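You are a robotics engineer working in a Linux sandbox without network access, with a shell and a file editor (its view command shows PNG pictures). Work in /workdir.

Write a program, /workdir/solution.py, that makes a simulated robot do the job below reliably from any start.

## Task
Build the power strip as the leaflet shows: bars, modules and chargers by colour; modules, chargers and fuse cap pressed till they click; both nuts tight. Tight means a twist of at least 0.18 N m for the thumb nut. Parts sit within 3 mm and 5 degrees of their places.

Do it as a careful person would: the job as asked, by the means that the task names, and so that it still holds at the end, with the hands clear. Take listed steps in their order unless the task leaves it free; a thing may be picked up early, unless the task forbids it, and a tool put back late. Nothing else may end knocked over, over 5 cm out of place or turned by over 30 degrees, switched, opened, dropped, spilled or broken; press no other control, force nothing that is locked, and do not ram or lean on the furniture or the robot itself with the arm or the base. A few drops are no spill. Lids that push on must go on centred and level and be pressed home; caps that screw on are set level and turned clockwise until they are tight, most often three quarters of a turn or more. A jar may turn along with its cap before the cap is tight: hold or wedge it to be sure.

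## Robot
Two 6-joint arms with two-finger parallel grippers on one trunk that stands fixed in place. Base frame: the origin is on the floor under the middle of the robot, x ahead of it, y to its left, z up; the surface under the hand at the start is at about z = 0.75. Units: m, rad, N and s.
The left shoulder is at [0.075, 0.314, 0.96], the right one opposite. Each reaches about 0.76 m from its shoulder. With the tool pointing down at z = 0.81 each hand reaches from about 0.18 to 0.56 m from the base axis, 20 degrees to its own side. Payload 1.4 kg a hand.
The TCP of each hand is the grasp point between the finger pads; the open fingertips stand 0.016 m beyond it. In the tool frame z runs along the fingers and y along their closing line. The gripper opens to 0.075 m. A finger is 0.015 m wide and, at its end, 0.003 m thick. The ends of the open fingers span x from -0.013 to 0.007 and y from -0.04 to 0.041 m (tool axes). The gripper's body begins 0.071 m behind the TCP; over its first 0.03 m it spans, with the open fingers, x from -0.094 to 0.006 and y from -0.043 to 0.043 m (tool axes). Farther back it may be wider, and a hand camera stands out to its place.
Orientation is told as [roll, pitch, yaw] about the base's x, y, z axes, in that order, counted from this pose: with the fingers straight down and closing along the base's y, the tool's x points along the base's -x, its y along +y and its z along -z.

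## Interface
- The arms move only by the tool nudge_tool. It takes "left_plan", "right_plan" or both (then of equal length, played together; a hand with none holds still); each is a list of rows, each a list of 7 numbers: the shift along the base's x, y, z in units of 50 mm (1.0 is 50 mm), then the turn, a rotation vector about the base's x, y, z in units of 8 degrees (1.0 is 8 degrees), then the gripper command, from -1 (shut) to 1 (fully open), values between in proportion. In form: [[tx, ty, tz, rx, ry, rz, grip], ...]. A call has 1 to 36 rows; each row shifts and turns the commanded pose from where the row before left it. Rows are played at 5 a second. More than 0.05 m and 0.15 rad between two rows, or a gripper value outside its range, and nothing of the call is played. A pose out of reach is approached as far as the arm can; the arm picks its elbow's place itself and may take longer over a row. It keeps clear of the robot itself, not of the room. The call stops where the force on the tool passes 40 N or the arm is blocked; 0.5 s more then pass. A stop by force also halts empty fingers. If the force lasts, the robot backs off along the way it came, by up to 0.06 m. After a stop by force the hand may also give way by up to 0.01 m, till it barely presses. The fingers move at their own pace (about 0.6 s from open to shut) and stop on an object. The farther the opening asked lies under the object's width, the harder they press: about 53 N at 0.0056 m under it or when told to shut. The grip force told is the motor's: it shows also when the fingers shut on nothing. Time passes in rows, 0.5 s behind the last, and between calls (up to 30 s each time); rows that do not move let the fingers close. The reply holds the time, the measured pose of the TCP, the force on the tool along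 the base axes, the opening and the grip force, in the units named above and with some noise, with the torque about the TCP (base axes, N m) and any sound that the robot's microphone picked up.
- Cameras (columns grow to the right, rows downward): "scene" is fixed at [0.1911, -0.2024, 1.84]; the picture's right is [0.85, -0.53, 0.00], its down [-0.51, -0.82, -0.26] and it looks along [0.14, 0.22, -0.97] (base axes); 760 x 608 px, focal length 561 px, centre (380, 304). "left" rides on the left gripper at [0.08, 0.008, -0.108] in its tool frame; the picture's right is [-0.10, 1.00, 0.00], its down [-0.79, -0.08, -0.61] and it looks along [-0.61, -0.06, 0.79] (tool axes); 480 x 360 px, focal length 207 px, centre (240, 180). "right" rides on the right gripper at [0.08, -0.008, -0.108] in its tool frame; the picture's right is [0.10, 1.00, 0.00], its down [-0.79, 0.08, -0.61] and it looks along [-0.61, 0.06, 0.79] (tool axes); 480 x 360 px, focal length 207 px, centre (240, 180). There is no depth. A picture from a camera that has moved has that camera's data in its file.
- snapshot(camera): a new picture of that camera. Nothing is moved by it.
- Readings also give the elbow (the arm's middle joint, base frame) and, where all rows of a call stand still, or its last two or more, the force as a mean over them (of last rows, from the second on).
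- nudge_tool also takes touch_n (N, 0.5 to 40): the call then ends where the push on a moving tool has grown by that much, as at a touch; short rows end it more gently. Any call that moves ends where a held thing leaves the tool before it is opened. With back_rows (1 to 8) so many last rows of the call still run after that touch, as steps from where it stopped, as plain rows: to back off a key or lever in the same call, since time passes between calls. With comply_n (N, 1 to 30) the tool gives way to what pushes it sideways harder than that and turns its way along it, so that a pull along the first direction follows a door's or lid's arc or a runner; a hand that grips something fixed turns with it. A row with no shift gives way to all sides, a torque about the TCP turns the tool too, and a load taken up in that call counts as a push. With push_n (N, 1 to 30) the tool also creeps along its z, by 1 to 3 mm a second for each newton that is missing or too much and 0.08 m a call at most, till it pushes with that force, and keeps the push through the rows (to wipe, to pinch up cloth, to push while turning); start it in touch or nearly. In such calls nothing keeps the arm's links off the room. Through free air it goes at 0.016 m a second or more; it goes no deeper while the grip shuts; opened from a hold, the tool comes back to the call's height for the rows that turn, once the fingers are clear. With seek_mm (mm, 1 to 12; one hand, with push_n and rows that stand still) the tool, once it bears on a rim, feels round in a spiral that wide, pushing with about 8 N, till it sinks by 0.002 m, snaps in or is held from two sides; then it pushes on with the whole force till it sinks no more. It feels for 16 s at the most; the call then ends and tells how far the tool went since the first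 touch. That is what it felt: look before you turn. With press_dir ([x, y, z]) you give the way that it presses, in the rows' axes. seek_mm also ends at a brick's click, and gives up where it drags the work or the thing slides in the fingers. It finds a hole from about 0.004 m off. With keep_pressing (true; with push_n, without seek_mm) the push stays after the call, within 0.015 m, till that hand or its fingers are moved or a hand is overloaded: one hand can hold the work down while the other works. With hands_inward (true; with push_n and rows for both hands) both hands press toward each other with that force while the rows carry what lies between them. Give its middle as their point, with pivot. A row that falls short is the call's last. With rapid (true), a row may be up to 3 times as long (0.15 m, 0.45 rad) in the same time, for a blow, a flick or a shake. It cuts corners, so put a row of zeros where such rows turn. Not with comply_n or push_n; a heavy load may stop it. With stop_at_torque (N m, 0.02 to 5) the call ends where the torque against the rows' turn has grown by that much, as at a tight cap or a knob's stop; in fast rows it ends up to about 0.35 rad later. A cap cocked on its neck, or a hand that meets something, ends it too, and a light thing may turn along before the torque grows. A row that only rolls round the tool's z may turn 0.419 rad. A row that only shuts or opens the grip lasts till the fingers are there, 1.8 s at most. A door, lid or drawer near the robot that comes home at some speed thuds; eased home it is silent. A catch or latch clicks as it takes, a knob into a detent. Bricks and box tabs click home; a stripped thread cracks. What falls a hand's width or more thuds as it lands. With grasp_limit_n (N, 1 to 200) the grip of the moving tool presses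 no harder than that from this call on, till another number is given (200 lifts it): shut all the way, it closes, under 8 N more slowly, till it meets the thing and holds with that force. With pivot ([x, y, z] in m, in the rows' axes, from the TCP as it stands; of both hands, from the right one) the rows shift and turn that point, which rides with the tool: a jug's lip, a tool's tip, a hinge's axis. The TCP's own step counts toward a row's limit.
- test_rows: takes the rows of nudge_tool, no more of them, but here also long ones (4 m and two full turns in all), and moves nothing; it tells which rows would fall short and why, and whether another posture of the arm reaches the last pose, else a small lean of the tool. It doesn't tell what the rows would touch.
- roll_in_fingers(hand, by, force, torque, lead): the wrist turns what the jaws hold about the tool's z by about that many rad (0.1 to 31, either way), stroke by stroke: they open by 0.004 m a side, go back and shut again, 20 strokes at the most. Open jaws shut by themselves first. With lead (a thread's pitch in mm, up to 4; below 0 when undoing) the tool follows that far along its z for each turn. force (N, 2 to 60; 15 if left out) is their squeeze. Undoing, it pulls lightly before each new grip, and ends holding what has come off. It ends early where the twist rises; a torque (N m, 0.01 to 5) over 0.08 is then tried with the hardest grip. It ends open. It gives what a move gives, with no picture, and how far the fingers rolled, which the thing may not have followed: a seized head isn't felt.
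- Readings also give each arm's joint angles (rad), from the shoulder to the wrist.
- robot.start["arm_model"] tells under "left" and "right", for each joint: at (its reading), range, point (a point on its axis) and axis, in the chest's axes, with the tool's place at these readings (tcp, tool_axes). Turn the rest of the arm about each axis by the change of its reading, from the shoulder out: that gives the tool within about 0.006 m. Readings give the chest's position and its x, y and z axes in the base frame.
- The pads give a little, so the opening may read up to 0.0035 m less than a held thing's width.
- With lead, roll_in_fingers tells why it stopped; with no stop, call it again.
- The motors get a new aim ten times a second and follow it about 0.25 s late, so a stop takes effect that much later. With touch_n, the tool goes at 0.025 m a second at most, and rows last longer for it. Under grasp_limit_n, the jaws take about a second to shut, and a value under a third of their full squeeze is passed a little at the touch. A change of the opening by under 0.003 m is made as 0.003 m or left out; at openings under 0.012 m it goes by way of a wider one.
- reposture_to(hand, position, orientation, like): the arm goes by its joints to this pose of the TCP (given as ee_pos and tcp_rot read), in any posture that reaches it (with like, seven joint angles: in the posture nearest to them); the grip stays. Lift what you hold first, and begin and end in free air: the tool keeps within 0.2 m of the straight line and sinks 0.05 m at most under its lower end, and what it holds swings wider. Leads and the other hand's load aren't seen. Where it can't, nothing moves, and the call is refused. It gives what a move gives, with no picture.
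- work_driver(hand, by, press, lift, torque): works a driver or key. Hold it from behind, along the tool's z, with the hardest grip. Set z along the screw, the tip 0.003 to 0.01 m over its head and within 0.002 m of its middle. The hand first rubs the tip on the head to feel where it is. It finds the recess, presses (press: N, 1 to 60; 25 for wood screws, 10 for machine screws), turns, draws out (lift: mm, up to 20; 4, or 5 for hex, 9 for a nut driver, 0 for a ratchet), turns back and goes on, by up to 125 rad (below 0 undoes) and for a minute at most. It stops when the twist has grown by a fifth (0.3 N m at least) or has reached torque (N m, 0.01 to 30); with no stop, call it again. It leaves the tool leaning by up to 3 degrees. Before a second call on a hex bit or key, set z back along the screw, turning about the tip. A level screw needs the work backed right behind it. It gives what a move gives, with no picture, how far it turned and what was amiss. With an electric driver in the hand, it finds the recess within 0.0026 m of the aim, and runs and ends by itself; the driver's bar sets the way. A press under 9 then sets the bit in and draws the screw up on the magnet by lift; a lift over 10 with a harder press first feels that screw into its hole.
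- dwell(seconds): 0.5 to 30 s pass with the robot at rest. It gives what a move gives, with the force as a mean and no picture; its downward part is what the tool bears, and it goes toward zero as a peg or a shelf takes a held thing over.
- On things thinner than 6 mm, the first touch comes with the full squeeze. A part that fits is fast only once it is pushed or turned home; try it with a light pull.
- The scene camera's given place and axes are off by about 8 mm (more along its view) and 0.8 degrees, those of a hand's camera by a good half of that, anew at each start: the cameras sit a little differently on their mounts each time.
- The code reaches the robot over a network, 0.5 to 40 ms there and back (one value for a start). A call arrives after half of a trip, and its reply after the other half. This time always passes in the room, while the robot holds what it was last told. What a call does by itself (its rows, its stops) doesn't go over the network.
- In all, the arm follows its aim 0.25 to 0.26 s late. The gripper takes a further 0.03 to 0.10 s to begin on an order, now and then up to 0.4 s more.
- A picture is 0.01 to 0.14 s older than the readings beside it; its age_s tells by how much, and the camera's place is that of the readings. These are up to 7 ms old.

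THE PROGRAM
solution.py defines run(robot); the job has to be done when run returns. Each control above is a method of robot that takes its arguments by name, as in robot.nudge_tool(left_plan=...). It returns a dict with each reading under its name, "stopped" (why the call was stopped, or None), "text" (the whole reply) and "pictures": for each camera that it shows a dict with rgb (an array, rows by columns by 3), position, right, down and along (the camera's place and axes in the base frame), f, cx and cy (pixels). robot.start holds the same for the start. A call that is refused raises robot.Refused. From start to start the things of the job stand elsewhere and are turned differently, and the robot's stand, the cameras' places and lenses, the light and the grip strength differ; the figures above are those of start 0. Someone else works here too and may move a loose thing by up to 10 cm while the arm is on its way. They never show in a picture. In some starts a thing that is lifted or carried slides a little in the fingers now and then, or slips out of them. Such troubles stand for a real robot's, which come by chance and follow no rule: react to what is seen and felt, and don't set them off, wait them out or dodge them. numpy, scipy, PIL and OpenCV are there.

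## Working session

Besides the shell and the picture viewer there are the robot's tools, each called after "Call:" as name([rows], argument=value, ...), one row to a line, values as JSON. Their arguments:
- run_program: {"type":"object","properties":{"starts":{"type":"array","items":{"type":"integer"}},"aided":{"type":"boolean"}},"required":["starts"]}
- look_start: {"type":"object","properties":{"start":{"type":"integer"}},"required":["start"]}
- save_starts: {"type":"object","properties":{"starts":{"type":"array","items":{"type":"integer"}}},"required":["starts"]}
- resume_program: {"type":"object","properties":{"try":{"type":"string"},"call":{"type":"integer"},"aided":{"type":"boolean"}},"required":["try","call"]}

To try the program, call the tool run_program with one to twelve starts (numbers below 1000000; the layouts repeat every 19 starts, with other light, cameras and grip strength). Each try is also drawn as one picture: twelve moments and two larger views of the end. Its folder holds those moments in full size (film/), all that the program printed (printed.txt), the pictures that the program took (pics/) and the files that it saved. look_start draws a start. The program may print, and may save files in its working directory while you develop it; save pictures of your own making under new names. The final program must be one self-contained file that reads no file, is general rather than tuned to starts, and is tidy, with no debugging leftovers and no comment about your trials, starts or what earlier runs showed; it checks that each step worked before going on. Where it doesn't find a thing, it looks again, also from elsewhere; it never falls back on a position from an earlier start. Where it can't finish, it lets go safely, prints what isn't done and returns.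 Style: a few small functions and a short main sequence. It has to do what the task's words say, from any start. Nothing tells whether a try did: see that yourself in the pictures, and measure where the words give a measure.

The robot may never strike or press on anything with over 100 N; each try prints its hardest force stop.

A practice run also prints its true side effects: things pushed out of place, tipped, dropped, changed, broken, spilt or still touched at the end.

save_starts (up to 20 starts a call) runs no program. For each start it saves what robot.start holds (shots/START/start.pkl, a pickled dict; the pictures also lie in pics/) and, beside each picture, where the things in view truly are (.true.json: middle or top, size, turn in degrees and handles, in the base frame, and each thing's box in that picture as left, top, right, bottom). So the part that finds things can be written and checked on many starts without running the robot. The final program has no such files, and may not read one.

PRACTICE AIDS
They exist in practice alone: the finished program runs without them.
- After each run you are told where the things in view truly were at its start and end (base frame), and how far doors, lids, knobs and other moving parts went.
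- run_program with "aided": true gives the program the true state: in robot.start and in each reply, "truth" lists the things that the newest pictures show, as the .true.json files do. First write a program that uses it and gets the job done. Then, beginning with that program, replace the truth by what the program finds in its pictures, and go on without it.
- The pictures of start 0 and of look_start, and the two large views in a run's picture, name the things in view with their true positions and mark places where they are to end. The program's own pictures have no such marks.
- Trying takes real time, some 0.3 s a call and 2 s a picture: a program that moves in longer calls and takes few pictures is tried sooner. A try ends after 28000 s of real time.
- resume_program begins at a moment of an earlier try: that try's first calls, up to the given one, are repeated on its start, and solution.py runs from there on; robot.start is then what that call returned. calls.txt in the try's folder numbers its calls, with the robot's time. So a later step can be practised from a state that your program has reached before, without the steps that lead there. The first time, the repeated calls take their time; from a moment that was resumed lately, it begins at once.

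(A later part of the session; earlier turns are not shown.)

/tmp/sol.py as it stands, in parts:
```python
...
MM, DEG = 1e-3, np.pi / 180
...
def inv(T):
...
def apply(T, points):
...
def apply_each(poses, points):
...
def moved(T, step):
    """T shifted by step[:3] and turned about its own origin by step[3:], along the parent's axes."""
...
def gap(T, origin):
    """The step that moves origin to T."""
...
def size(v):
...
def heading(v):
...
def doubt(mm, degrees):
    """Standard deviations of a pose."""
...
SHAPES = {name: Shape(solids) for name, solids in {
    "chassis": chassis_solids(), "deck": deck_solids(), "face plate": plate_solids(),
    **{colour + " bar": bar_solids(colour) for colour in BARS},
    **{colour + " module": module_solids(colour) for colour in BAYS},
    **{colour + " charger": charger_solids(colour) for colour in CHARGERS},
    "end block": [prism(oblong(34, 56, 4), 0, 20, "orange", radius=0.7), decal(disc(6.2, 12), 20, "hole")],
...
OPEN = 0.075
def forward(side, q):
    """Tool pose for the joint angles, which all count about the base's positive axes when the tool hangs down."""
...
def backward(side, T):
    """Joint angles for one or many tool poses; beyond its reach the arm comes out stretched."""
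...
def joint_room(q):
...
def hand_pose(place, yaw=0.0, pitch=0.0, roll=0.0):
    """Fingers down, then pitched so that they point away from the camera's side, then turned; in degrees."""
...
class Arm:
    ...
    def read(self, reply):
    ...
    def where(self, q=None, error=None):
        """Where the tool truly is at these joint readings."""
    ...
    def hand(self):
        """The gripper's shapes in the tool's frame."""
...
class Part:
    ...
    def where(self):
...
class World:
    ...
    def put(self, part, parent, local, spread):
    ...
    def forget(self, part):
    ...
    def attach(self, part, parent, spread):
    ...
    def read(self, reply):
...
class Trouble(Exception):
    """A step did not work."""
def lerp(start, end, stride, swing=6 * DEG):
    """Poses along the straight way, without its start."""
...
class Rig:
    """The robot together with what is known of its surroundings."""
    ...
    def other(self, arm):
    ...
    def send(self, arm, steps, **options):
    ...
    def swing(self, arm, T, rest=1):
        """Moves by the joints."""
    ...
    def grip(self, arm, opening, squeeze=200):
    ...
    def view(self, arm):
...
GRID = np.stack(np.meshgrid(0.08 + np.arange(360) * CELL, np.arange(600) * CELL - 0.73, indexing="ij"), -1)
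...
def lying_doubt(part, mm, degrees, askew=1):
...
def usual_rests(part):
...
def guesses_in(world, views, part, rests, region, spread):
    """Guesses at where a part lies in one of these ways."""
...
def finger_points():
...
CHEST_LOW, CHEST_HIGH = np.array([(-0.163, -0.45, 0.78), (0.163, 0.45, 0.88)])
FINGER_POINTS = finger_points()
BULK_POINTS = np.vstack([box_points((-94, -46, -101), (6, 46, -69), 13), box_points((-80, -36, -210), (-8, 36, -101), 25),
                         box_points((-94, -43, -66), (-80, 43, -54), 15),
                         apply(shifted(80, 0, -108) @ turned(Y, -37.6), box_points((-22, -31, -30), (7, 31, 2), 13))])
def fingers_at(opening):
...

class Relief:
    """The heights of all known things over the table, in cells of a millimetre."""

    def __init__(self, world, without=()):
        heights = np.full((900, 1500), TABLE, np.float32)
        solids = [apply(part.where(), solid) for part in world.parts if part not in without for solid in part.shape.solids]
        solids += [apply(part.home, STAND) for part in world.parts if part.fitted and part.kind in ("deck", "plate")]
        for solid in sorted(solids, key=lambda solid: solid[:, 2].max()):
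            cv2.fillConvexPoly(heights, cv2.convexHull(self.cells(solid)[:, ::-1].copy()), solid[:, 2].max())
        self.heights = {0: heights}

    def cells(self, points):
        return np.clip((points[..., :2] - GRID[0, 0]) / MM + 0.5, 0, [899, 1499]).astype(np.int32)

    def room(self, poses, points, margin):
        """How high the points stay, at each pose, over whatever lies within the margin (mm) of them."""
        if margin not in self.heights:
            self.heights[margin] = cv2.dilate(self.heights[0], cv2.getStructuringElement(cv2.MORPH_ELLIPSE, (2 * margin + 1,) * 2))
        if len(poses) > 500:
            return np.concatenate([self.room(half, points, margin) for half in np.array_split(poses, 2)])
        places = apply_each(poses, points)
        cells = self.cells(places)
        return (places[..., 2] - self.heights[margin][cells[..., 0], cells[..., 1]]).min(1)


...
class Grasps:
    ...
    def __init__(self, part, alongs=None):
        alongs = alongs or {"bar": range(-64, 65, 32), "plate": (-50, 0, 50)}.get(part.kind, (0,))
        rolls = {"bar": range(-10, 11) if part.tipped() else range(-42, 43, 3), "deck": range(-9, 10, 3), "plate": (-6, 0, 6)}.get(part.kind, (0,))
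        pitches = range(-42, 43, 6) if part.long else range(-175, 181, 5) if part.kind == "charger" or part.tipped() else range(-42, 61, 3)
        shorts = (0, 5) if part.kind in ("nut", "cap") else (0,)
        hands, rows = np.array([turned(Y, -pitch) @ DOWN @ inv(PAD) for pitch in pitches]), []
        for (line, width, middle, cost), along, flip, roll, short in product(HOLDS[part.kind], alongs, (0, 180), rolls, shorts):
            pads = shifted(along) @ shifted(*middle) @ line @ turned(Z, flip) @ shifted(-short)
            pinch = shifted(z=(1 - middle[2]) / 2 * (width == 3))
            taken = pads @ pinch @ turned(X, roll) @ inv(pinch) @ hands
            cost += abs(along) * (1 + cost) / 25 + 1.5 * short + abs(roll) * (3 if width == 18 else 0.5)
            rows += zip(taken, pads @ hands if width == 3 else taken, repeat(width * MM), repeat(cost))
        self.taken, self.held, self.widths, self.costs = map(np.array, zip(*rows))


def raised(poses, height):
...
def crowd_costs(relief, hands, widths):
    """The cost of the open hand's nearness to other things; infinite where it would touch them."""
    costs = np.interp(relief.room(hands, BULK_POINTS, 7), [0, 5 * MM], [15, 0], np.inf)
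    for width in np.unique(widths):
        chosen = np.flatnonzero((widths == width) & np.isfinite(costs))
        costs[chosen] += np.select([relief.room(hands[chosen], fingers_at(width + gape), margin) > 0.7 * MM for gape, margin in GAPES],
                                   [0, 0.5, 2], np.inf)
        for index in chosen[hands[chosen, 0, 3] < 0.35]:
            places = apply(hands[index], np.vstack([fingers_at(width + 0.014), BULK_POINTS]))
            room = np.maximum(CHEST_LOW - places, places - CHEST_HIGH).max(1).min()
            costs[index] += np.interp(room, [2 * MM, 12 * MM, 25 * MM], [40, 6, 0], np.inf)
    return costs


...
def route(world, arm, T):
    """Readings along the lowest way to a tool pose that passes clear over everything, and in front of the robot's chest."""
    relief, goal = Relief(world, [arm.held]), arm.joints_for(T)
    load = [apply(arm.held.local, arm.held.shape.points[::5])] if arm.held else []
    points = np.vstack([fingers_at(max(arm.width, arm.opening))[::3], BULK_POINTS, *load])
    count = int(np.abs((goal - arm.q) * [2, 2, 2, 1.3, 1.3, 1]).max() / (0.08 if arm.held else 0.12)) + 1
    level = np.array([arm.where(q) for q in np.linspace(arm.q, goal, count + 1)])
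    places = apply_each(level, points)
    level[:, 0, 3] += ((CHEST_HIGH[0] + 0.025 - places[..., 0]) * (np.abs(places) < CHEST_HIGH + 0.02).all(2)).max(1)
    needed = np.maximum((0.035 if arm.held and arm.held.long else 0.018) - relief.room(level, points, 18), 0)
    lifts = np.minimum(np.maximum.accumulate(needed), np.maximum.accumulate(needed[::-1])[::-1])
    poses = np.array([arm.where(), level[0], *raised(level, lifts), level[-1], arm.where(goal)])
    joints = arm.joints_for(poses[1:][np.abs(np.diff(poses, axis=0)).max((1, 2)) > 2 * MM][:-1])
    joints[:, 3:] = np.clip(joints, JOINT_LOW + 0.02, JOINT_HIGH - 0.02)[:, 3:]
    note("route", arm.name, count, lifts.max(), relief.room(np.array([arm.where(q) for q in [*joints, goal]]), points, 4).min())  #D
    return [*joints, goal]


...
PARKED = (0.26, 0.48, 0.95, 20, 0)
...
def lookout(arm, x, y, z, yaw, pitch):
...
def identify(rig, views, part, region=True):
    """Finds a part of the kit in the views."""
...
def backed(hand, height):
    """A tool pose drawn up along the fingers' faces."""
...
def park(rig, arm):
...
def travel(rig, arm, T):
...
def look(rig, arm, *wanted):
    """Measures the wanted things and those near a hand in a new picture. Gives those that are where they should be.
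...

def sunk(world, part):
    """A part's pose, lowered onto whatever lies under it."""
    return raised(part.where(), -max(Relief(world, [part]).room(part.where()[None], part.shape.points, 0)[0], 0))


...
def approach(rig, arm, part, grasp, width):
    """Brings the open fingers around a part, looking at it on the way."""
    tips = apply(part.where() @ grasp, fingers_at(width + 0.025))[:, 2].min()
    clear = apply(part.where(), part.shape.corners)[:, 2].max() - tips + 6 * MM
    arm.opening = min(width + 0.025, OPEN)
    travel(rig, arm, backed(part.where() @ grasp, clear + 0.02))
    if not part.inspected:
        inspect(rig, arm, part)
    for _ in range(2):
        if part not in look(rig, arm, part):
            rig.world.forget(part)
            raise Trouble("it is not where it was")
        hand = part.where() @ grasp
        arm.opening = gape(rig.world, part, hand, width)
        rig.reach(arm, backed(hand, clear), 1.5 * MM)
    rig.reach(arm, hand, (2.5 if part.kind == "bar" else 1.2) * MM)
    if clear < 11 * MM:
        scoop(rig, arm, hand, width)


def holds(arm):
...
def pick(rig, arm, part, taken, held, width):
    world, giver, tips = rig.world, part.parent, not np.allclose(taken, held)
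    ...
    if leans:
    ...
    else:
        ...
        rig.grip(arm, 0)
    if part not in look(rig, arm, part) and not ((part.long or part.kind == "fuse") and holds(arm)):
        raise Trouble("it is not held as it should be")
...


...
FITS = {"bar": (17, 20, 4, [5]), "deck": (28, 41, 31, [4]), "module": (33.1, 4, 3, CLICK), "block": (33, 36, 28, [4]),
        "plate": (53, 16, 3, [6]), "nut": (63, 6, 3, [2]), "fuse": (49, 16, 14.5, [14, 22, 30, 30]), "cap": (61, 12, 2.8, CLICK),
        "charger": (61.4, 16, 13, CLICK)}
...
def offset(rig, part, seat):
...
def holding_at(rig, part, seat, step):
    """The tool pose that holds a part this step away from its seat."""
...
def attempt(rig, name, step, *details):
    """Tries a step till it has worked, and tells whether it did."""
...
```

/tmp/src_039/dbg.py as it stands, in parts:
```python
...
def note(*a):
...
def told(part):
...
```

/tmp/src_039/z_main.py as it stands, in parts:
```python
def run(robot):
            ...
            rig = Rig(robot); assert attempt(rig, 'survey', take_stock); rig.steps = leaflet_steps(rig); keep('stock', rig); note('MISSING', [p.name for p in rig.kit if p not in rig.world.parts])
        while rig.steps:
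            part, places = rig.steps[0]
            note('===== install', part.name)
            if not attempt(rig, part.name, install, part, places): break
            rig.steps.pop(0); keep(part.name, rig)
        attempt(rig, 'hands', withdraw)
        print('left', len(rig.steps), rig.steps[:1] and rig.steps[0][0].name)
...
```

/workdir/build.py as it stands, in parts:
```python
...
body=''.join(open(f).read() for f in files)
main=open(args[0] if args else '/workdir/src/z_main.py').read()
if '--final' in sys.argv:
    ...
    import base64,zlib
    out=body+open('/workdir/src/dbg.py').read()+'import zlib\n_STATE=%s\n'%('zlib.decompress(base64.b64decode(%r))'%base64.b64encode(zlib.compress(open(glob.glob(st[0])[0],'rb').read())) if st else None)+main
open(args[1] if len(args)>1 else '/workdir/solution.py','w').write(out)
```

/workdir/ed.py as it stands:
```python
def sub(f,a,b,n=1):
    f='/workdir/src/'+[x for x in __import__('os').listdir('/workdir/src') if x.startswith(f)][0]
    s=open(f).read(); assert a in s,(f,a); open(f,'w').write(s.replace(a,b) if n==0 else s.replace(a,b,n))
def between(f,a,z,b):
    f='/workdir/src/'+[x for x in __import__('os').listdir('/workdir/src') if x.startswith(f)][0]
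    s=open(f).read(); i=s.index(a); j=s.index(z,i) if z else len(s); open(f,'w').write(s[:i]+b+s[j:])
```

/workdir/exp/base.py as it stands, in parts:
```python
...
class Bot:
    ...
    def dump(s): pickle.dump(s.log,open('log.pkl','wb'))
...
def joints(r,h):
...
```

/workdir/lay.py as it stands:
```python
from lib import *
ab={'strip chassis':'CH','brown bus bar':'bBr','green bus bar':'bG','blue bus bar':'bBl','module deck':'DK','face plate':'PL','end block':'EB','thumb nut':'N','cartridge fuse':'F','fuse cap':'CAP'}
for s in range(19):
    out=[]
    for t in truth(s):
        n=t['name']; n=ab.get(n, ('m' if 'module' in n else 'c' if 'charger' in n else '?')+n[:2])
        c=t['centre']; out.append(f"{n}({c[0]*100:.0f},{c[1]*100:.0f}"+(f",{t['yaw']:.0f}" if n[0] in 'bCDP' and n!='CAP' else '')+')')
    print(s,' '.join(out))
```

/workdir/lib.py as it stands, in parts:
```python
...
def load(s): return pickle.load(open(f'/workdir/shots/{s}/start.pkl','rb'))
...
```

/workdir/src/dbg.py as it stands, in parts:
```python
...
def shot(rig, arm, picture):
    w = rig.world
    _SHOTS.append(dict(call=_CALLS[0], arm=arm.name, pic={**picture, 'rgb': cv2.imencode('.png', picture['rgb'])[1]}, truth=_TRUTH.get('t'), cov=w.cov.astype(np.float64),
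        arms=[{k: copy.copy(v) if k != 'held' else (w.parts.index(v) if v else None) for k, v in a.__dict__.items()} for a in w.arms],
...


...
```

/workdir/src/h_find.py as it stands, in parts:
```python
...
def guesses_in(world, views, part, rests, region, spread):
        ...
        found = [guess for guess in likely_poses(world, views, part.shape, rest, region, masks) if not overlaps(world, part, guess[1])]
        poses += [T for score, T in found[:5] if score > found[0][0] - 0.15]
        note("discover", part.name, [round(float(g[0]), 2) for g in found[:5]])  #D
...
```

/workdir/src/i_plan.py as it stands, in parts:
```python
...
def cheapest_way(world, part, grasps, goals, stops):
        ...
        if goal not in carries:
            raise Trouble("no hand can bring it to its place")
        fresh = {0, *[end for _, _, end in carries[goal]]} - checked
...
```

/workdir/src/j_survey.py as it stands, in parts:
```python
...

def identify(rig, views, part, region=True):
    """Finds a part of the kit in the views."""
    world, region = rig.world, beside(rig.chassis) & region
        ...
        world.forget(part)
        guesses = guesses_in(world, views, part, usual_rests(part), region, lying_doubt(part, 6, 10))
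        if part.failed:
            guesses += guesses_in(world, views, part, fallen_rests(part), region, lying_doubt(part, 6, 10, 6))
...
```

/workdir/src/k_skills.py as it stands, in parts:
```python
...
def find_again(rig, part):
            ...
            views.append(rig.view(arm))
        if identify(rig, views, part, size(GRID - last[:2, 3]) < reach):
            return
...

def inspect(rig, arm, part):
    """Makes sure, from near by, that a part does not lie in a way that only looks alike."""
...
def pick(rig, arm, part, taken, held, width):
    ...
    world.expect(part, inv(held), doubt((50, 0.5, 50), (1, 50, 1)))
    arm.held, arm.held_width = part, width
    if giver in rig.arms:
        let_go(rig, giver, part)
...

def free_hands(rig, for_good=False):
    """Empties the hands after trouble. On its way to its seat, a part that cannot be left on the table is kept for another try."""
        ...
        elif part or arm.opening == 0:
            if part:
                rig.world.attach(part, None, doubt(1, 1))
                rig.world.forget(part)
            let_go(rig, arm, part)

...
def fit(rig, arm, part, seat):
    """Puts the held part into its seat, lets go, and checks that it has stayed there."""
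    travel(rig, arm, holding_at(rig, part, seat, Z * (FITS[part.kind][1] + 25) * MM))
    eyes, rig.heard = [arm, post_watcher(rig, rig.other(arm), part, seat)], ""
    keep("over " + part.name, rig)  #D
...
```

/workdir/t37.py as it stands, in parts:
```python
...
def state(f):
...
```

```bash
cd /workdir && export OMP_NUM_THREADS=1 && cat > t56.py <<'E'
from t37 import *
for f in sorted(glob.glob('runs/039_start159/state_*trouble*')+glob.glob('runs/034_start79/state_*trouble*')[:2]+glob.glob('runs/038_start121/state_624*')):
    rig=state(f); a=min(rig.arms,key=lambda a:a.where()[2,3])
    o=[]
    for T in (a.reading,a.where()):
        for P in (fingers_at(a.width),BULK_POINTS):
            places=apply(T,P); r=size(np.maximum(np.maximum(CHEST_LOW+Z*.04-places,places-CHEST_HIGH),0)); o.append((round(r.min()*1e3,1),(P[r.argmin()]*1e3).round().tolist()))
    print(f[5:],(a.where()[:3,3]*1e3).round(),(a.q/DEG).round(),round(np.arccos(-a.where()[2,2])/DEG),o)
E
python3 t56.py | sed 's/np.float64//g'; grep -h "robot's body" runs/039_start159/log.txt | head -2; grep -c "robot's body" runs/03*/log.txt | grep -v ":0"; ./st 038_start121 'install blue module' 60 'guess|discover|route|see|shot' 150 | head -24
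```

```text
034_start79/state_413_trouble.pkl [276. 396. 793.] [ 23.   3. 148.  12.  10.  31.] 15 [((57.8), [5.0, 52.0, -65.0]), ((11.7), [104.0, 31.0, -127.0]), ((57.9), [5.0, 52.0, -65.0]), ((16.0), [104.0, 31.0, -127.0])]
034_start79/state_421_trouble.pkl [279. 398. 793.] [ 15.  13. 138.  25.   2. -50.] 0 [((81.1), [5.0, -52.0, -65.0]), ((27.5), [91.0, -31.0, -111.0]), ((81.1), [7.0, -51.0, -52.0]), ((32.3), [84.0, -31.0, -102.0])]
038_start121/state_624_trouble.pkl [208.  65. 811.] [ 59.  43.  86.  56.   9. -54.] 6 [((38.0), [6.0, 22.0, 2.0]), ((48.7), [6.0, 46.0, -69.0]), ((37.2), [6.0, 23.0, -7.0]), ((40.6), [84.0, -31.0, -102.0])]
039_start159/state_326_trouble.pkl [203. 340. 821.] [ 17.   5. 141.  43.  -1.   7.] 8 [((20.3), [6.0, 31.0, 7.0]), ((28.5), [6.0, 46.0, -69.0]), ((23.5), [6.0, 32.0, 2.0]), ((31.4), [6.0, 46.0, -69.0])]
039_start159/state_329_trouble.pkl [189. 341. 810.] [ 19.  22. 132.  52.  -1.   5.] 25 [((6.0), [6.0, 38.0, -2.0]), ((31.3), [6.0, 46.0, -69.0]), ((11.0), [6.0, 38.0, -2.0]), ((34.7), [6.0, 46.0, -69.0])]
039_start159/state_353_trouble.pkl [191. 305. 833.] [ 10.  14. 135.  55.  -5.  11.] 23 [((2.3), [6.0, 30.0, 16.0]), ((36.2), [6.0, 46.0, -69.0]), ((8.9), [6.0, 30.0, 16.0]), ((40.0), [6.0, 46.0, -69.0])]
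039_start159/state_356_trouble.pkl [199. 304. 828.] [  9.   6. 140.  47.  -4.  13.] 13 [((12.6), [6.0, 36.0, 12.0]), ((32.3), [6.0, 46.0, -69.0]), ((18.5), [6.0, 36.0, 12.0]), ((36.0), [6.0, 46.0, -69.0])]
039_start159/state_393_trouble.pkl [439. 473. 939.] [ 23.  38.  62.  75.  -4. -23.] 6 [((273.5), [6.0, -33.0, 16.0]), ((235.9), [91.0, -19.0, -111.0]), ((271.7), [6.0, -35.0, 16.0]), ((233.7), [91.0, -31.0, -111.0])]
039_start159/state_426_trouble.pkl [544. 234. 939.] [-7. 55. 33. 81.  4. 29.] 14 [((357.7), [7.0, 56.0, -52.0]), ((295.7), [104.0, 31.0, -127.0]), ((362.1), [7.0, 56.0, -52.0]), ((292.6), [104.0, 31.0, -127.0])]
#312 399.2 l 14  at [201.8 339.7 821.9] lag [-0. -0.  0.] F [ 1.6 -0.1 -0. ] w 65.1 left hand out of reach, approached as far as the arm can: row 12 (row 12: the arm would meet the robot's body; short by 0.009 m and 0.0 rad)
#316 401.0 l 3  at [202.3 340.  821.8] lag [-0.2  0.   0.1] F [ 0.8 -0.1 -0.1] w 54.2 left hand out of reach, approached as far as the arm can: row 1 (row 1: the arm would meet the robot's body; short by 0.018 m and 0.017 rad)
runs/038_start121/log.txt:1
runs/039_start159/log.txt:17
===== install blue module
way blue module 12.9512 [(0, 46, 1)] 2 2
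#317 412.5 r 27 at [258.3 -476.9 950.8] lag [0.7 -0.4 0.1] F [-0.8 1.4 -0.7] w 19.5 felt [5.2 -8. 0.4 -2.1 -1.1 0.4]
#319 415.5 l 14 at [199.7 343.1 820.5] lag [-5.3 0. -0.3] F [3.2 0.4 0.8] w 65.1 left hand out of reach, approached as far as the arm can: row 12 (row
TROUBLE blue module it is not where it was
KEEP 321 trouble RSS 310 cpu 110
#322 420.0 l 13 at [295.3 447.7 901.4] lag [-4.6 -0.1 0.2] F [-0.7 -0.9 -0.2] w 65.1 felt [10.7 4.9 -0. 0.3 -2.6 0. ]
#324 422.7 l 10 at [284.9 290.4 940.2] lag [-6.2 -2.1 0.1] F [0.7 0.7 0.1] w 65.1
#326 425.2 l 9 at [393.2 267.8 926.5] lag [-4. -1.5 -0.9] F [-1.1 0.4 -0.1] w 65.1 felt [10.7 -0.4 0.9 -0.9 -2.6 0.4]
#328 427.8 l 10 at [446.2 464.8 930.2] lag [-4.3 -0.8 -2.1] F [-2.6 -1.2 -0.8] w 65.1 felt [21.8 8.7 5.7 2.3 -5.7 0.3]
way blue module 19.2097 [(0, 181, 30), (0, 14, 2)] 2 4
#330 435.6 l 24 at [191.7 341.7 820.6] lag [-4.6 0.3 -0.3] F [1.2 -0.3 -0.3] w 65.1
#333 436.9 l 3 at [192.2 342.2 801.7] lag [-6.1 -0.5 -2.5] F [0.4 -0.9 0.9] w 53.9
 miss [-0.5 -0. 0.8 0.1 -0.1 0. ]
#335 438.2 l 3 at [192.9 342.6 780.3] lag [-5.2 -1.3 -2.9] F [0.1 -0.7 0.1] w 53.9
 miss [0.3 0.2 1. 0.1 -0.3 0.1]
 TRUE blue module est [189.3 340.7 763.9] 107.9 true {[0.189, 0.339, 0.764], 'yaw': -72.0, 'tilt': 0}
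#337 439.5 l 2 {G: 200} at [191.7 341.1 779.3] lag [-4.2 -0.4 -2.3] F [-0.3 -0. 0.8] w 39.1
#338 441.5 l 7 at [194.8 342.1 809.1] lag [-5.1 -1. 0.8] F [1.5 0.6 -1.1] w 39.1 felt [-6.6 -2.9 5.9 -0.8 1.6 0.5]
 TRUE blue module est [192.3 341.4 793.6] 107.7 true {[0.192, 0.34, 0.793], 'yaw': -72.0, 'tilt': 1}
in hand [-0.4 -0.1 0. 0.1 0.2 0.3] 0.0391
#340 448.0 l 29 at [420.9 462.7 799.1] lag [-5. -0.1 -1.4] F [-2.9 -0.3 -0.4] w 39.1 felt [20.8 2.7 1.9 -0.3 -5.1 0.3]
#342 449.2 l 3 at [419.6 461.5 784.2] lag [-6.1 -0.1 -3.6] F [0.2 -0.1 -0.5] w 39.1
 miss [-0.2 -1.1 -0.3 -0.6 0.4 0.1]
```

```bash
cd /workdir && export OMP_NUM_THREADS=1 && cat > exp/m_chest.py <<'E'
def run(robot):
    rig = Rig(robot); arm = rig.arms[0]; rng = np.random.default_rng(1); out = []
    rig.swing(rig.arms[1], lookout(rig.arms[1], *PARKED))
    for opening in (0.065, 0.02):
        arm.opening = opening
        rig.swing(arm, hand_pose([0.33, 0.3, 0.93]), rest=4)
        for k in range(110):
            y = rng.choice([0.06, 0.2, 0.33, 0.42])
            T = hand_pose([0.30, y, rng.uniform(0.765, 0.84)], rng.uniform(-100, 100) * rng.choice([0.4, 1]), rng.uniform(-40, 5), rng.uniform(-8, 8))
            if joint_room(backward(1, T)) < 0.05: continue
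            steps = [gap(T, arm.aim)] + [np.r_[-4.5 * MM, 0, 0, 0, 0, 0]] * 35
            g = 2 * opening / OPEN - 1
            r = robot.test_rows(left_plan=[[*map(float, s / doubt(50, 8)), g] for s in steps])
            out.append((opening, T, r['text']))
    pickle.dump(out, open('chest.pkl', 'wb'))
    print(out[0][2][:600])
E
python3 build.py exp/m_chest.py
```

```text
(no output)
```

Call:
run_program(starts=[0], aided=true)

```text
start 0: the program ran to its end; ended at 16 s after 215 calls; force stops 0; side effects: none; picture: runs/040_start0/film.png
truly, at the start (base frame, m): strip chassis middle [0.388, 0.122, 0.784], turned -87.0 degrees; brown bus bar middle [0.576, 0.296, 0.759], turned -89.0 degrees; green bus bar middle [0.529, 0.314, 0.761], turned -87.0 degrees; blue bus bar middle [0.463, 0.31, 0.761], turned -87.0 degrees; module deck middle [0.517, -0.082, 0.766], turned -87.0 degrees; face plate middle [0.284, 0.111, 0.764], turned -86.0 degrees; end block middle [0.284, -0.13, 0.76], turned -94.0 degrees; end block middle [0.309, -0.353, 0.76], turned -137.0 degrees; fuse module middle [0.312, 0.491, 0.766], turned -101.0 degrees; lamp module middle [0.322, 0.386, 0.765], turned -96.0 degrees; white socket module middle [0.217, 0.502, 0.764], turned 0.0 degrees; red socket module middle [0.403, 0.379, 0.764], turned -71.0 degrees; blue socket module middle [0.247, 0.415, 0.764], turned 38.0 degrees; usb module middle [0.317, 0.575, 0.764], turned 4.0 degrees; thumb nut middle [0.26, -0.281, 0.758], turned 48.0 degrees; thumb nut middle [0.289, -0.228, 0.758], turned -80.0 degrees
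truly, at the end (base frame, m): strip chassis middle [0.388, 0.122, 0.784], turned -87.0 degrees; brown bus bar middle [0.576, 0.296, 0.759], turned -89.0 degrees; green bus bar middle [0.529, 0.314, 0.761], turned -87.0 degrees; blue bus bar middle [0.463, 0.31, 0.761], turned -87.0 degrees; module deck middle [0.517, -0.082, 0.766], turned -87.0 degrees; face plate middle [0.284, 0.111, 0.764], turned -86.0 degrees; end block middle [0.284, -0.13, 0.76], turned -94.0 degrees; end block middle [0.309, -0.353, 0.76], turned -137.0 degrees; fuse module middle [0.312, 0.491, 0.766], turned -101.0 degrees; lamp module middle [0.322, 0.386, 0.765], turned -96.0 degrees; white socket module middle [0.217, 0.502, 0.764], turned 0.0 degrees; red socket module middle [0.403, 0.379, 0.764], turned -71.0 degrees; blue socket module middle [0.247, 0.415, 0.764], turned 38.0 degrees; usb module middle [0.317, 0.575, 0.764], turned 4.0 degrees; thumb nut middle [0.26, -0.281, 0.758], turned 48.0 degrees; thumb nut middle [0.289, -0.228, 0.758], turned -80.0 degrees
left hand would fall short: row 23, 24, 25, 26, 27, 28, 29, 30, 31, 32, 33, 34, 35, 36 (row 23: the arm would meet the robot's body; short by 0.005 m and 0.0 rad; no clear posture reaches the last pose from here)
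```

```bash
cd /workdir && export OMP_NUM_THREADS=1 && python3 build.py && cat > t57.py <<'E'
from t37 import *
import re
D=pickle.load(open('runs/040_start0/chest.pkl','rb')); rows=[]
for o,T,t in D:
    m=re.search(r"\(row (\d+): ([^;]*); short by ([\d.]+)",t)
    if not m or 'body' not in m[2] or m[1]=='1': continue
    T=moved(T,-X*4.5*MM*(int(m[1])-1.5)); r=[]
    for P in (fingers_at(o),BULK_POINTS[BULK_POINTS[:,0]<.03],BULK_POINTS[BULK_POINTS[:,0]>.03]):
        places=apply(T,P); d=np.maximum(CHEST_LOW+Z*.04-places,places-CHEST_HIGH); d=size(np.maximum(d,0))+np.minimum(d.max(1),0); r.append(round(d.min()*1e3))
    rows.append((np.argmin(r),min(r),o,r,(T[:3,3]*1e3).round().astype(int).tolist(),round(heading(-T[:3,0])),round(np.arccos(-T[2,2])/DEG),(backward(1,T)/DEG).round().astype(int).tolist()[:4],T))
print(len(D),len(rows))
if __name__=='__main__':
  for k in range(3):
    R=sorted([r for r in rows if r[0]==k],key=lambda r:r[1]); print(k,len(R),[r[1] for r in R])
    for r in R[:3]+R[-7:]: print('   ',*r[2:-1])
E
python3 t57.py
```

```text
212 209
0 162 [-10, -10, -10, -9, -9, -8, -8, -8, -7, -7, -7, -7, -7, -7, -6, -6, -6, -6, -6, -6, -6, -5, -5, -5, -4, -4, -4, -4, -4, -4, -4, -3, -3, -3, -3, -3, -3, -3, -3, -3, -3, -3, -3, -3, -3, -2, -2, -2, -2, -2, -2, -2, -2, -2, -2, -2, -2, -2, -2, -2, -1, -1, -1, -1, -1, -1, -1, -1, -1, -1, -1, -1, -1, -1, -1, -1, -1, 0, 0, 0, 0, 0, 0, 0, 1, 1, 1, 1, 1, 1, 1, 1, 1, 1, 1, 1, 2, 2, 2, 2, 2, 2, 2, 2, 2, 2, 3, 3, 3, 3, 3, 3, 3, 3, 4, 4, 4, 4, 4, 4, 4, 5, 5, 5, 6, 6, 6, 6, 6, 6, 6, 6, 6, 6, 7, 7, 7, 7, 7, 8, 8, 9, 9, 9, 9, 10, 10, 10, 10, 11, 11, 11, 12, 13, 13, 13, 14, 16, 26, 29, 30, 35]
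    0.065 [-10, 18, 65] [145, 420, 833] 44 10 [48, 3, 141, 46]
    0.02 [-10, 9, 49] [190, 420, 826] -61 8 [30, -19, 158, 34]
    0.02 [-10, 6, 71] [185, 420, 821] 93 40 [66, 34, 121, 61]
    0.02 [13, 27, 33] [167, 420, 781] -14 34 [21, 34, 131, 44]
    0.02 [14, 40, 42] [172, 200, 794] 3 32 [-25, 32, 128, 51]
    0.02 [16, 35, 33] [163, 420, 781] 0 36 [27, 37, 127, 49]
    0.065 [26, 46, 72] [203, 330, 838] 10 9 [11, 2, 140, 47]
    0.02 [29, 36, 47] [199, 330, 819] -1 5 [10, 0, 146, 39]
    0.02 [30, 42, 60] [208, 330, 838] 26 7 [10, -2, 142, 45]
    0.065 [35, 50, 66] [208, 330, 837] 3 5 [9, -1, 142, 44]
1 37 [-12, -12, -12, -10, -9, -9, -9, -8, -8, -8, -8, -8, -7, -7, -7, -7, -6, -6, -6, -6, -6, -6, -6, -5, -5, -5, -5, -2, -2, -2, -1, -1, -1, 0, 1, 5, 40]
    0.02 [-2, -12, 14] [194, 330, 793] 73 2 [24, -4, 157, 28]
    0.02 [-1, -12, 0] [199, 330, 771] -72 7 [-12, 1, 162, 16]
    0.02 [-3, -12, 12] [194, 330, 786] -53 10 [-12, -2, 160, 22]
    0.02 [1, -1, 38] [176, 60, 798] -31 16 [-57, 34, 109, 52]
    0.02 [0, -1, 29] [172, 420, 801] -15 8 [36, 7, 144, 37]
    0.02 [0, -1, 12] [172, 200, 784] 11 6 [-25, 4, 153, 25]
    0.065 [3, 0, 6] [158, 420, 772] 9 14 [42, 20, 141, 33]
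    0.02 [2, 1, 42] [176, 200, 807] 25 11 [-22, 5, 147, 37]
    0.065 [7, 5, 27] [154, 420, 784] 17 25 [42, 28, 131, 45]
    0.02 [42, 40, 43] [221, 330, 823] 16 6 [16, 0, 144, 37]
2 10 [-19, -17, -12, -11, -5, -3, -2, -2, 18, 23]
    0.065 [33, 31, -19] [208, 330, 766] -1 5 [12, 6, 156, 15]
    0.02 [0, -8, -17] [185, 200, 768] 22 5 [-26, 3, 159, 13]
    0.02 [1, -9, -12] [194, 200, 770] 67 7 [-25, 6, 155, 25]
    0.065 [-2, 2, -11] [203, 420, 767] -35 4 [30, 7, 154, 15]
    0.065 [7, 13, -5] [181, 330, 766] 12 9 [9, 13, 152, 23]
    0.065 [-1, -2, -3] [176, 60, 786] -3 8 [-61, 23, 124, 36]
    0.065 [2, 9, -2] [176, 60, 768] -15 11 [-52, 29, 124, 30]
    0.02 [22, 24, -2] [190, 330, 774] 2 7 [4, 8, 153, 23]
    0.065 [35, 35, 18] [212, 330, 805] -4 8 [2, -4, 152, 28]
    0.02 [38, 38, 23] [212, 330, 800] 7 0 [10, 1, 149, 30]
```

```bash
cd /workdir && export OMP_NUM_THREADS=1 && cat > t58.py <<'E'
from t57 import *
o=[]
for r in rows:
    P=apply(r[-1],BULK_POINTS); d=size(P[:,:2]-[0.06,0.3]); i=d.argmin()
    o.append((round(d[i]*1e3),r[1],(P[i]*1e3).round().astype(int).tolist()))
for x in sorted(o)[:32]: print(x)
for f in sorted(glob.glob('runs/039_start159/state_*trouble*'))[:4]:
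    P=apply(state(f).arms[0].reading,BULK_POINTS); d=size(P[:,:2]-[0.06,0.3]); print(d.min(),P[d.argmin()])
E
python3 t58.py | tr '\n' ' '
```

```text
212 209 (36, -19, [95, 309, 888]) (36, -2, [96, 306, 907]) (37, 2, [97, 304, 922]) (38, -9, [80, 332, 922]) (38, -5, [98, 306, 906]) (39, -6, [74, 264, 915]) (40, 18, [99, 292, 922]) (41, 1, [85, 332, 957]) (45, -5, [102, 283, 922]) (45, 29, [105, 306, 956]) (47, -7, [97, 329, 944]) (47, 6, [102, 278, 952]) (49, 1, [106, 318, 978]) (50, -2, [109, 289, 947]) (51, 23, [110, 311, 928]) (53, 30, [113, 301, 973]) (54, -4, [60, 354, 958]) (55, 6, [114, 311, 988]) (56, -3, [97, 258, 962]) (57, 35, [117, 305, 973]) (59, -3, [83, 354, 910]) (60, 7, [120, 303, 947]) (61, -5, [112, 268, 902]) (61, -1, [100, 346, 924]) (62, 40, [119, 320, 951]) (63, -10, [104, 345, 974]) (63, 26, [123, 309, 980]) (64, 2, [111, 261, 937]) (65, 5, [123, 318, 931]) (68, -8, [111, 346, 911]) (69, 0, [126, 320, 990]) (69, 11, [129, 308, 936]) 0.06423593294364026 [0.116 0.331 0.966] 0.09683104156256535 [0.15  0.336 0.975] 0.07883027921168925 [0.138 0.313 0.995] 0.061498881110245686 [0.121 0.304 0.978] 
```

```bash
cd /workdir && export OMP_NUM_THREADS=1 && python3 - <<'E'
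from ed import *
sub('i_','''FINGER_POINTS = finger_points()''','''SIGHT_LINE = np.linspace((80, 0, -108), (0, 0, 16), 16) * MM
FINGER_POINTS = finger_points()''')
sub('i_','''class Relief:''','''def body_room(places):
    """How far these points stay from the robot's chest and shoulders."""
    return min(np.maximum(CHEST_LOW - places, places - CHEST_HIGH).max(1).min(), size(np.abs(places[:, :2]) - (0.06, 0.3)).min() - 0.055)


def overhang(places):
    """How far these points have to move ahead to be well in front of the robot's chest."""
    return ((CHEST_HIGH[0] + 0.025 - places[..., 0]) * (np.abs(places) < CHEST_HIGH + 0.02).all(-1)).max(-1)


class Relief:''')
between('i_','            places = apply(hands[index], np.vstack','    return costs','''            room = body_room(apply(hands[index], np.vstack([fingers_at(width + 0.014), BULK_POINTS])))
            costs[index] += np.interp(room, [2 * MM, 14 * MM, 28 * MM], [40, 8, 0], np.inf) + 100 * overhang(apply(hands[index], SIGHT_LINE))
''')
between('i_','    places = apply_each(level, points)','    needed = ','''    level[:, 0, 3] += overhang(apply_each(level, points))
''')
sub('i_','''shorts = (0, 5) if part.kind in ("nut", "cap") else (0,)''','''shorts = {"nut": (0, 5), "cap": (0, 5), "module": (0, -10)}.get(part.kind, (0,))''')
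sub('i_','1.5 * short +','1.5 * abs(short) +')
sub('k_','''    travel(rig, arm, backed(part.where() @ grasp, clear + 0.02))
''','''    above = backed(part.where() @ grasp, clear + 0.02)
    travel(rig, arm, moved(above, X * overhang(apply(above, SIGHT_LINE))))
''')
sub('k_','''        if part not in look(rig, arm, part):
            rig.world.forget(part)''','''        if part not in look(rig, arm, part) and not screened(arm):
            rig.world.forget(part)''')
sub('k_','''(part.long or part.kind == "fuse") and holds(arm)''','''(part.long or part.kind == "fuse" or screened(arm)) and holds(arm)''')
sub('k_','''def sunk(''','''def screened(arm):
    """Tells whether the robot's chest is in the way of a hand's camera."""
    return overhang(apply(arm.where(), SIGHT_LINE)) > 0.012


def sunk(''')
E
grep -A200 "TROUBLE" runs/039_start140/log.txt | grep -E "guess|discover" | head -14; grep -n "def shots\|def world_of" -A16 lib.py | head -50; python3 sh.py 039_start140 36 37 -s 1.5
```

```text
discover brown bar [0.02, 0.02, 0.02, 0.02, 0.02]
discover brown bar [0.02, 0.01, 0.01, 0.01, 0.01]
discover brown bar [0.01, 0.01, 0.01, 0.01, 0.01]
guess brown bar [227.5 117.5 760.5] [0. 0. 1.] 0.2163
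guess brown bar [227.5 117.5 751.6] [0. 1. 0.] 0.002
guess brown bar [232.5  67.5 760.5] [0. 0. 1.] 0.0254
guess brown bar [232.5  67.5 751.6] [0. 1. 0.] 0.0225
guess brown bar [260.   97.5 760.5] [0. 0. 1.] 0.0401
guess brown bar [260.   97.5 751.6] [0. 1. 0.] 0.5485
guess brown bar [262.5  57.5 760.5] [0. 0. 1.] 0.0195
guess brown bar [262.5  57.5 751.6] [0. 1. 0.] 0.5332
guess brown bar [230.   92.5 760.5] [0. 0. 1.] 0.2113
guess brown bar [230.   92.5 751.6] [0. 1. 0.] 0.0179
guess brown bar [222.5 112.5 760.5] [0. 0. 1.] 0.002
31:def shots(run):
32-    out=[]
33-    with open(f'/workdir/runs/{run}/shots.pkl','rb') as f:
34-        while True:
35-            try: d=pickle.load(f)
36-            except EOFError: break
37-            d['pic']['rgb']=cv2.imdecode(d['pic']['rgb'],1); out.append(d)
38-    return out
39-def sol(main='exp/e5.py'):
40-    import subprocess,sys,importlib
41-    subprocess.run(f'python3 /workdir/build.py {main} /tmp/sol.py',shell=True); sys.path.insert(0,'/tmp')
42-    return importlib.import_module('sol')
43:def world_of(S,d,run):
44-    """rebuild the world as it was when the shot was taken"""
45-    w=S.World(load(int(run.split('start')[1].split('_')[0])%19))
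46-    w.parts=[S.Part(p['name']) for p in d['parts']]
47-    for a,s in zip(w.arms,d['arms']):
48-        a.__dict__.update(s); a.held=None if s['held'] is None else w.parts[s['held']]
49-    for p,s in zip(w.parts,d['parts']):
50-        p.local,p.slot,p.parent=s['local'],s['slot'],None if s['parent'] is None else (w.arms+w.parts)[s['parent']]
51-    w.cov=d['cov']; arm=w.arms[d['arm']=='right']
52-    return w,arm,S.View(d['pic'],arm,w.postures())
53-def plot(rows,name='a.png',W=1500,H=150):
54-    ims=[]
55-    for label,ys in rows:
56-        ys=np.atleast_2d(np.array(ys,float)); im=np.full((H,W,3),255,np.uint8); lo,hi=np.nanmin(ys),np.nanmax(ys)
57-        for y,c in zip(ys,[(255,0,0),(0,150,0),(0,0,255),(0,0,0)]):
58-            P=np.int32(np.c_[np.linspace(5,W-5,len(y)),H-5-(y-lo)/(hi-lo+1e-12)*(H-10)]); cv2.polylines(im,[P],False,c,1,cv2.LINE_AA)
59-            for p in P: cv2.circle(im,tuple(p),2,c,-1)
```

View /workdir/v/a.png

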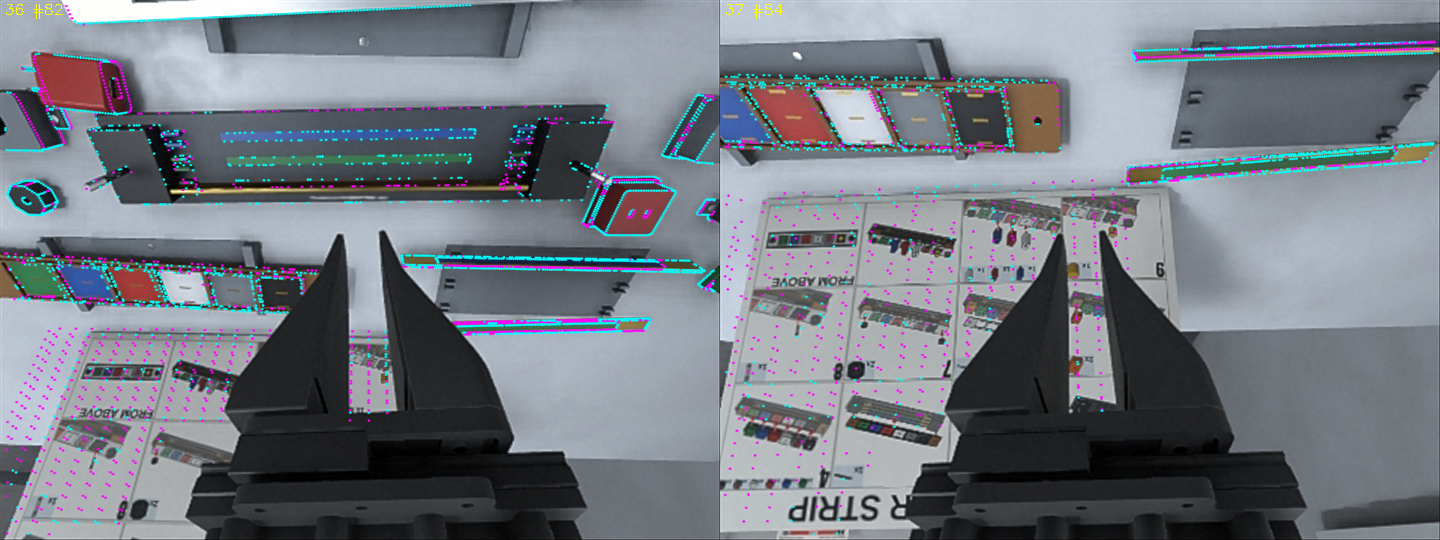

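```bash
cd /workdir && export OMP_NUM_THREADS=1 && python3 - <<'E'
import glob,re,collections
m=collections.defaultdict(list)
for f in glob.glob('runs/03[689]*/log.txt'):
    best={}
    for l in open(f):
        if l.startswith('KEEP') and 'stock' in l: break
        if l.startswith('discover'):
            n=l[9:l.index('[')].strip(); v=eval(l[l.index('['):])
            if v: best[n]=max(best.get(n,0),v[0])
    for n,v in best.items(): m[n].append(v)
print({n:min(v) for n,v in m.items()})
E
```

```text
{'deck': 0.93, 'face plate': 0.2, 'red module': 0.72, 'blue module': 0.63, 'green module': 0.72, 'black module': 0.67, 'grey module': 0.83, 'end block': 0.92, 'brown bar': 0.63, 'green bar': 0.55, 'blue bar': 0.46, 'fuse cap': 0.78, 'leaflet': 0.29, 'thumb nut': 0.73, 'white module': 0.46, 'red charger': 0.81, 'blue charger': 0.59, 'fuse holder': 0.49, 'white charger': 0.44, 'charger holder': 0.66}
```

```bash
cd /workdir && export OMP_NUM_THREADS=1 && python3 - <<'E'
from ed import *
sub('h_','if score > found[0][0] - 0.15]','if score > max(found[0][0] - 0.15, 0.07)]')
sub('j_','''def identify(rig, views, part, region=True):
    """Finds a part of the kit in the views."""''','''def identify(rig, views, part, region=True, hunches=()):
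    """Finds a part of the kit in the views, by a search of a region of the table or at one of the hunches."""''')
sub('j_','''        guesses = guesses_in(world, views, part, usual_rests(part), region, lying_doubt(part, 6, 10))
''','''        guesses = [*hunches, *guesses_in(world, views, part, usual_rests(part), region, lying_doubt(part, 6, 10))]
''')
between('k_','''        if identify(rig, views, part, size(GRID''','def inspect','''        if identify(rig, views, part, size(GRID - last[:2, 3]) < reach, [(last, doubt(mm, mm)) for mm in (2, 5, 10)]):
            return
    raise Trouble("it was not found")


''')
sub('k_','''            if part:
                rig.world.attach(part, None, doubt(1, 1))
                rig.world.forget(part)
''','''            if part:
                lose(rig, part)
''')
sub('k_','''def free_hands(''','''def lose(rig, part):
    """Notes that a part has left the hand. Right over its seat it has dropped into it; else it has to be looked for."""
    if part.seat is not None and size(offset(rig, part, part.seat)[:3] * [1, 1, 0.1]) < 4 * MM:
        _, _, depth, pushes = FITS[part.kind]
        return rig.world.put(part, rig.chassis, raised(part.seat, depth * MM * (len(pushes) > 1)), doubt((1, 1, 3), 2))
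    rig.world.attach(part, None, doubt(1, 1))
    rig.world.forget(part)


def free_hands(''')
sub('k_','''    arm.held, arm.held_width = part, width
''','''    arm.held, arm.held_width, part.shape = part, width, SHAPES[part.name]
''')
sub('i_','''            raise Trouble("no hand can bring''','''            if part.parent not in world.arms:
                world.forget(part)
            raise Trouble("no hand can bring''')
sub('k_','''    travel(rig, arm, holding_at(rig, part, seat, Z * (FITS[part.kind][1] + 25) * MM))
''','''    inject(rig, arm, part, holding_at(rig, part, seat, Z * (FITS[part.kind][1] + 25) * MM))  #D
    travel(rig, arm, holding_at(rig, part, seat, Z * (FITS[part.kind][1] + 25) * MM))
''')
open('src/dbg.py','a').write('''
_DROP = {}
def inject(rig, arm, part, T):
    rng = _DROP.get('rng')
    if not rng or part.kind not in _DROP['kinds'] or part.failed or rng.random() > _DROP['p']: return
    park(rig, rig.other(arm)); joints = route(rig.world, arm, T)
    k = max(2, int(len(joints) * rng.uniform(0.15, 1.05)))
    aims = [arm.aim]
    for q in joints[:k + 2]: aims += lerp(aims[-1], moved(forward(arm.side, q), arm.trim), 0.049, 0.149)
    steps = [gap(b, a) for a, b in zip(aims, aims[1:])]
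    if len(steps) > 30: rig.send(arm, steps[:-30][:36]); steps = steps[-30:]
    rows = [[*map(float, s / doubt(50, 8)), -1.0 if i < len(steps) - 3 else float(min(2 * (arm.held_width + 0.006) / OPEN - 1, 1))] for i, s in enumerate(steps)]
    rig.world.read(rig.robot.nudge_tool(**{arm.name + '_plan': rows})); arm.aim = aims[-1]
    rig.grip(arm, 0)
    note('DROP', part.name, k, len(joints), part.where()[:3, 3] * 1e3, 'on chassis', (inv(rig.chassis.where()) @ part.where())[:3, 3] * 1e3, arm.width)
    rig.robot.snapshot(camera='scene'); told(part); rig.view(arm); told(part)
    raise Trouble('dropped')
''')
s=open('src/z_main.py').read()
s=s.replace("        while rig.steps:","""        rng = np.random.default_rng(int(robot.start['pictures']['scene']['rgb'].sum()))
        short = rig.chassis.where()[1, 3] > 0.1
        _DROP.update(rng=rng, p=0.8 if short else 0.6, kinds=('bar', 'deck') if short else ('module', 'block', 'plate', 'nut', 'fuse', 'cap', 'charger'))
        if short: rig.steps = rig.steps[:4]
        while rig.steps:""").replace("if not attempt(rig, part.name, install, part, places): break","if not attempt(rig, part.name, install, part, places):\n                print('FAILED', part.name); note('FAILED', part.name); attempt(rig, 'hands', withdraw); _DROP['f'] = _DROP.get('f', 0) + 1\n                if _DROP['f'] > 2: break")
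open('exp/m_drop.py','w').write(s)
E
python3 lay.py | cut -c1-110; python3 t18.py 7 0 2>&1 | cut -c1-200 | tail
```

```text
0 CH(39,12,-87) bBr(58,30,-89) bG(53,31,-87) bBl(46,31,-87) DK(52,-8,-87) PL(28,11,-86) EB(28,-13) EB(31,-35) 
1 CH(54,-3,-87) bBr(65,16,-87) bG(68,16,-87) bBl(61,16,-87) DK(67,-19,-91) PL(40,-3,-84) EB(42,-28) EB(66,-44)
2 CH(39,-3,-87) bBr(50,16,-87) bG(53,16,-87) bBl(46,16,-87) DK(54,-20,-94) PL(25,-8,-82) EB(36,-26) EB(33,-45)
3 CH(44,2,-87) bBr(55,21,-87) bG(61,21,-87) bBl(51,21,-87) DK(57,-18,-87) PL(30,1,-85) EB(32,-41) EB(48,-29) m
4 CH(38,12,-88) bBr(50,31,-87) bG(53,31,-87) bBl(46,31,-87) DK(56,-4,-86) PL(28,11,-84) EB(26,-12) EB(32,-20) 
5 CH(54,-8,-87) bBr(65,11,-87) bG(68,11,-87) bBl(61,11,-87) DK(67,-25,-88) PL(42,-8,-87) EB(40,-36) EB(40,-43)
6 CH(44,2,-87) bBr(55,21,-87) bG(61,21,-89) bBl(51,21,-87) DK(56,-14,-83) PL(32,2,-87) EB(45,-48) EB(30,-22) F
7 CH(33,6,95) bBr(45,26,-87) bG(51,27,-84) bBl(41,26,-87) DK(47,-13,-90) PL(20,6,-84) EB(41,-40) EB(33,-44) F(
8 CH(43,-9,-88) bBr(55,11,-87) bG(58,11,-87) bBl(51,11,-87) DK(57,-28,-87) PL(33,-12,-87) EB(34,-37) EB(34,-49
9 CH(48,4,-87) bBr(60,21,-87) bG(64,21,-87) bBl(56,21,-87) DK(62,-19,-91) PL(37,2,-87) EB(38,-22) EB(37,-40) F
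10 CH(49,12,-87) bBr(60,31,-87) bG(68,27,-99) bBl(56,31,-87) DK(62,-8,-90) PL(37,11,-86) EB(39,-13) EB(39,-35)
11 CH(49,-3,-87) bBr(68,11,-88) bG(63,16,-80) bBl(56,16,-87) DK(62,-27,-84) PL(35,-3,-84) EB(37,-29) EB(42,-55
12 CH(38,-2,-86) bBr(50,16,-87) bG(55,17,-88) bBl(46,16,-87) DK(53,-27,-79) PL(26,-4,-82) EB(30,-27) EB(41,-51
13 CH(39,-3,-87) bBr(50,16,-87) bG(58,12,-95) bBl(46,16,-87) DK(51,-23,-89) PL(28,-3,-88) EB(27,-35) EB(33,-43
14 CH(44,-8,-87) bBr(55,11,-87) bG(60,9,-95) bBl(51,11,-87) DK(58,-28,-89) PL(31,-13,-86) EB(33,-42) EB(32,-55
15 CH(38,4,-85) bBr(50,21,-87) bG(54,21,-94) bBl(46,21,-87) DK(52,-15,-93) PL(27,2,-87) EB(29,-28) EB(29,-40) 
16 CH(48,5,-87) bBr(60,26,-87) bG(63,26,-87) bBl(56,26,-87) DK(62,-13,-87) PL(37,6,-87) EB(37,-32) EB(37,-17) 
17 CH(39,-8,-87) bBr(50,11,-87) bG(56,8,-94) bBl(46,11,-87) DK(52,-29,-87) PL(25,-9,-84) EB(28,-41) EB(28,-54)
18 CH(54,-3,-87) bBr(65,16,-87) bG(71,19,-82) bBl(61,16,-87) DK(66,-23,-93) PL(41,-7,-86) EB(40,-33) EB(41,-46
Still running in the background as job /tmp/bash_jobs.1000/4f260a21917c (pid 3854).
```

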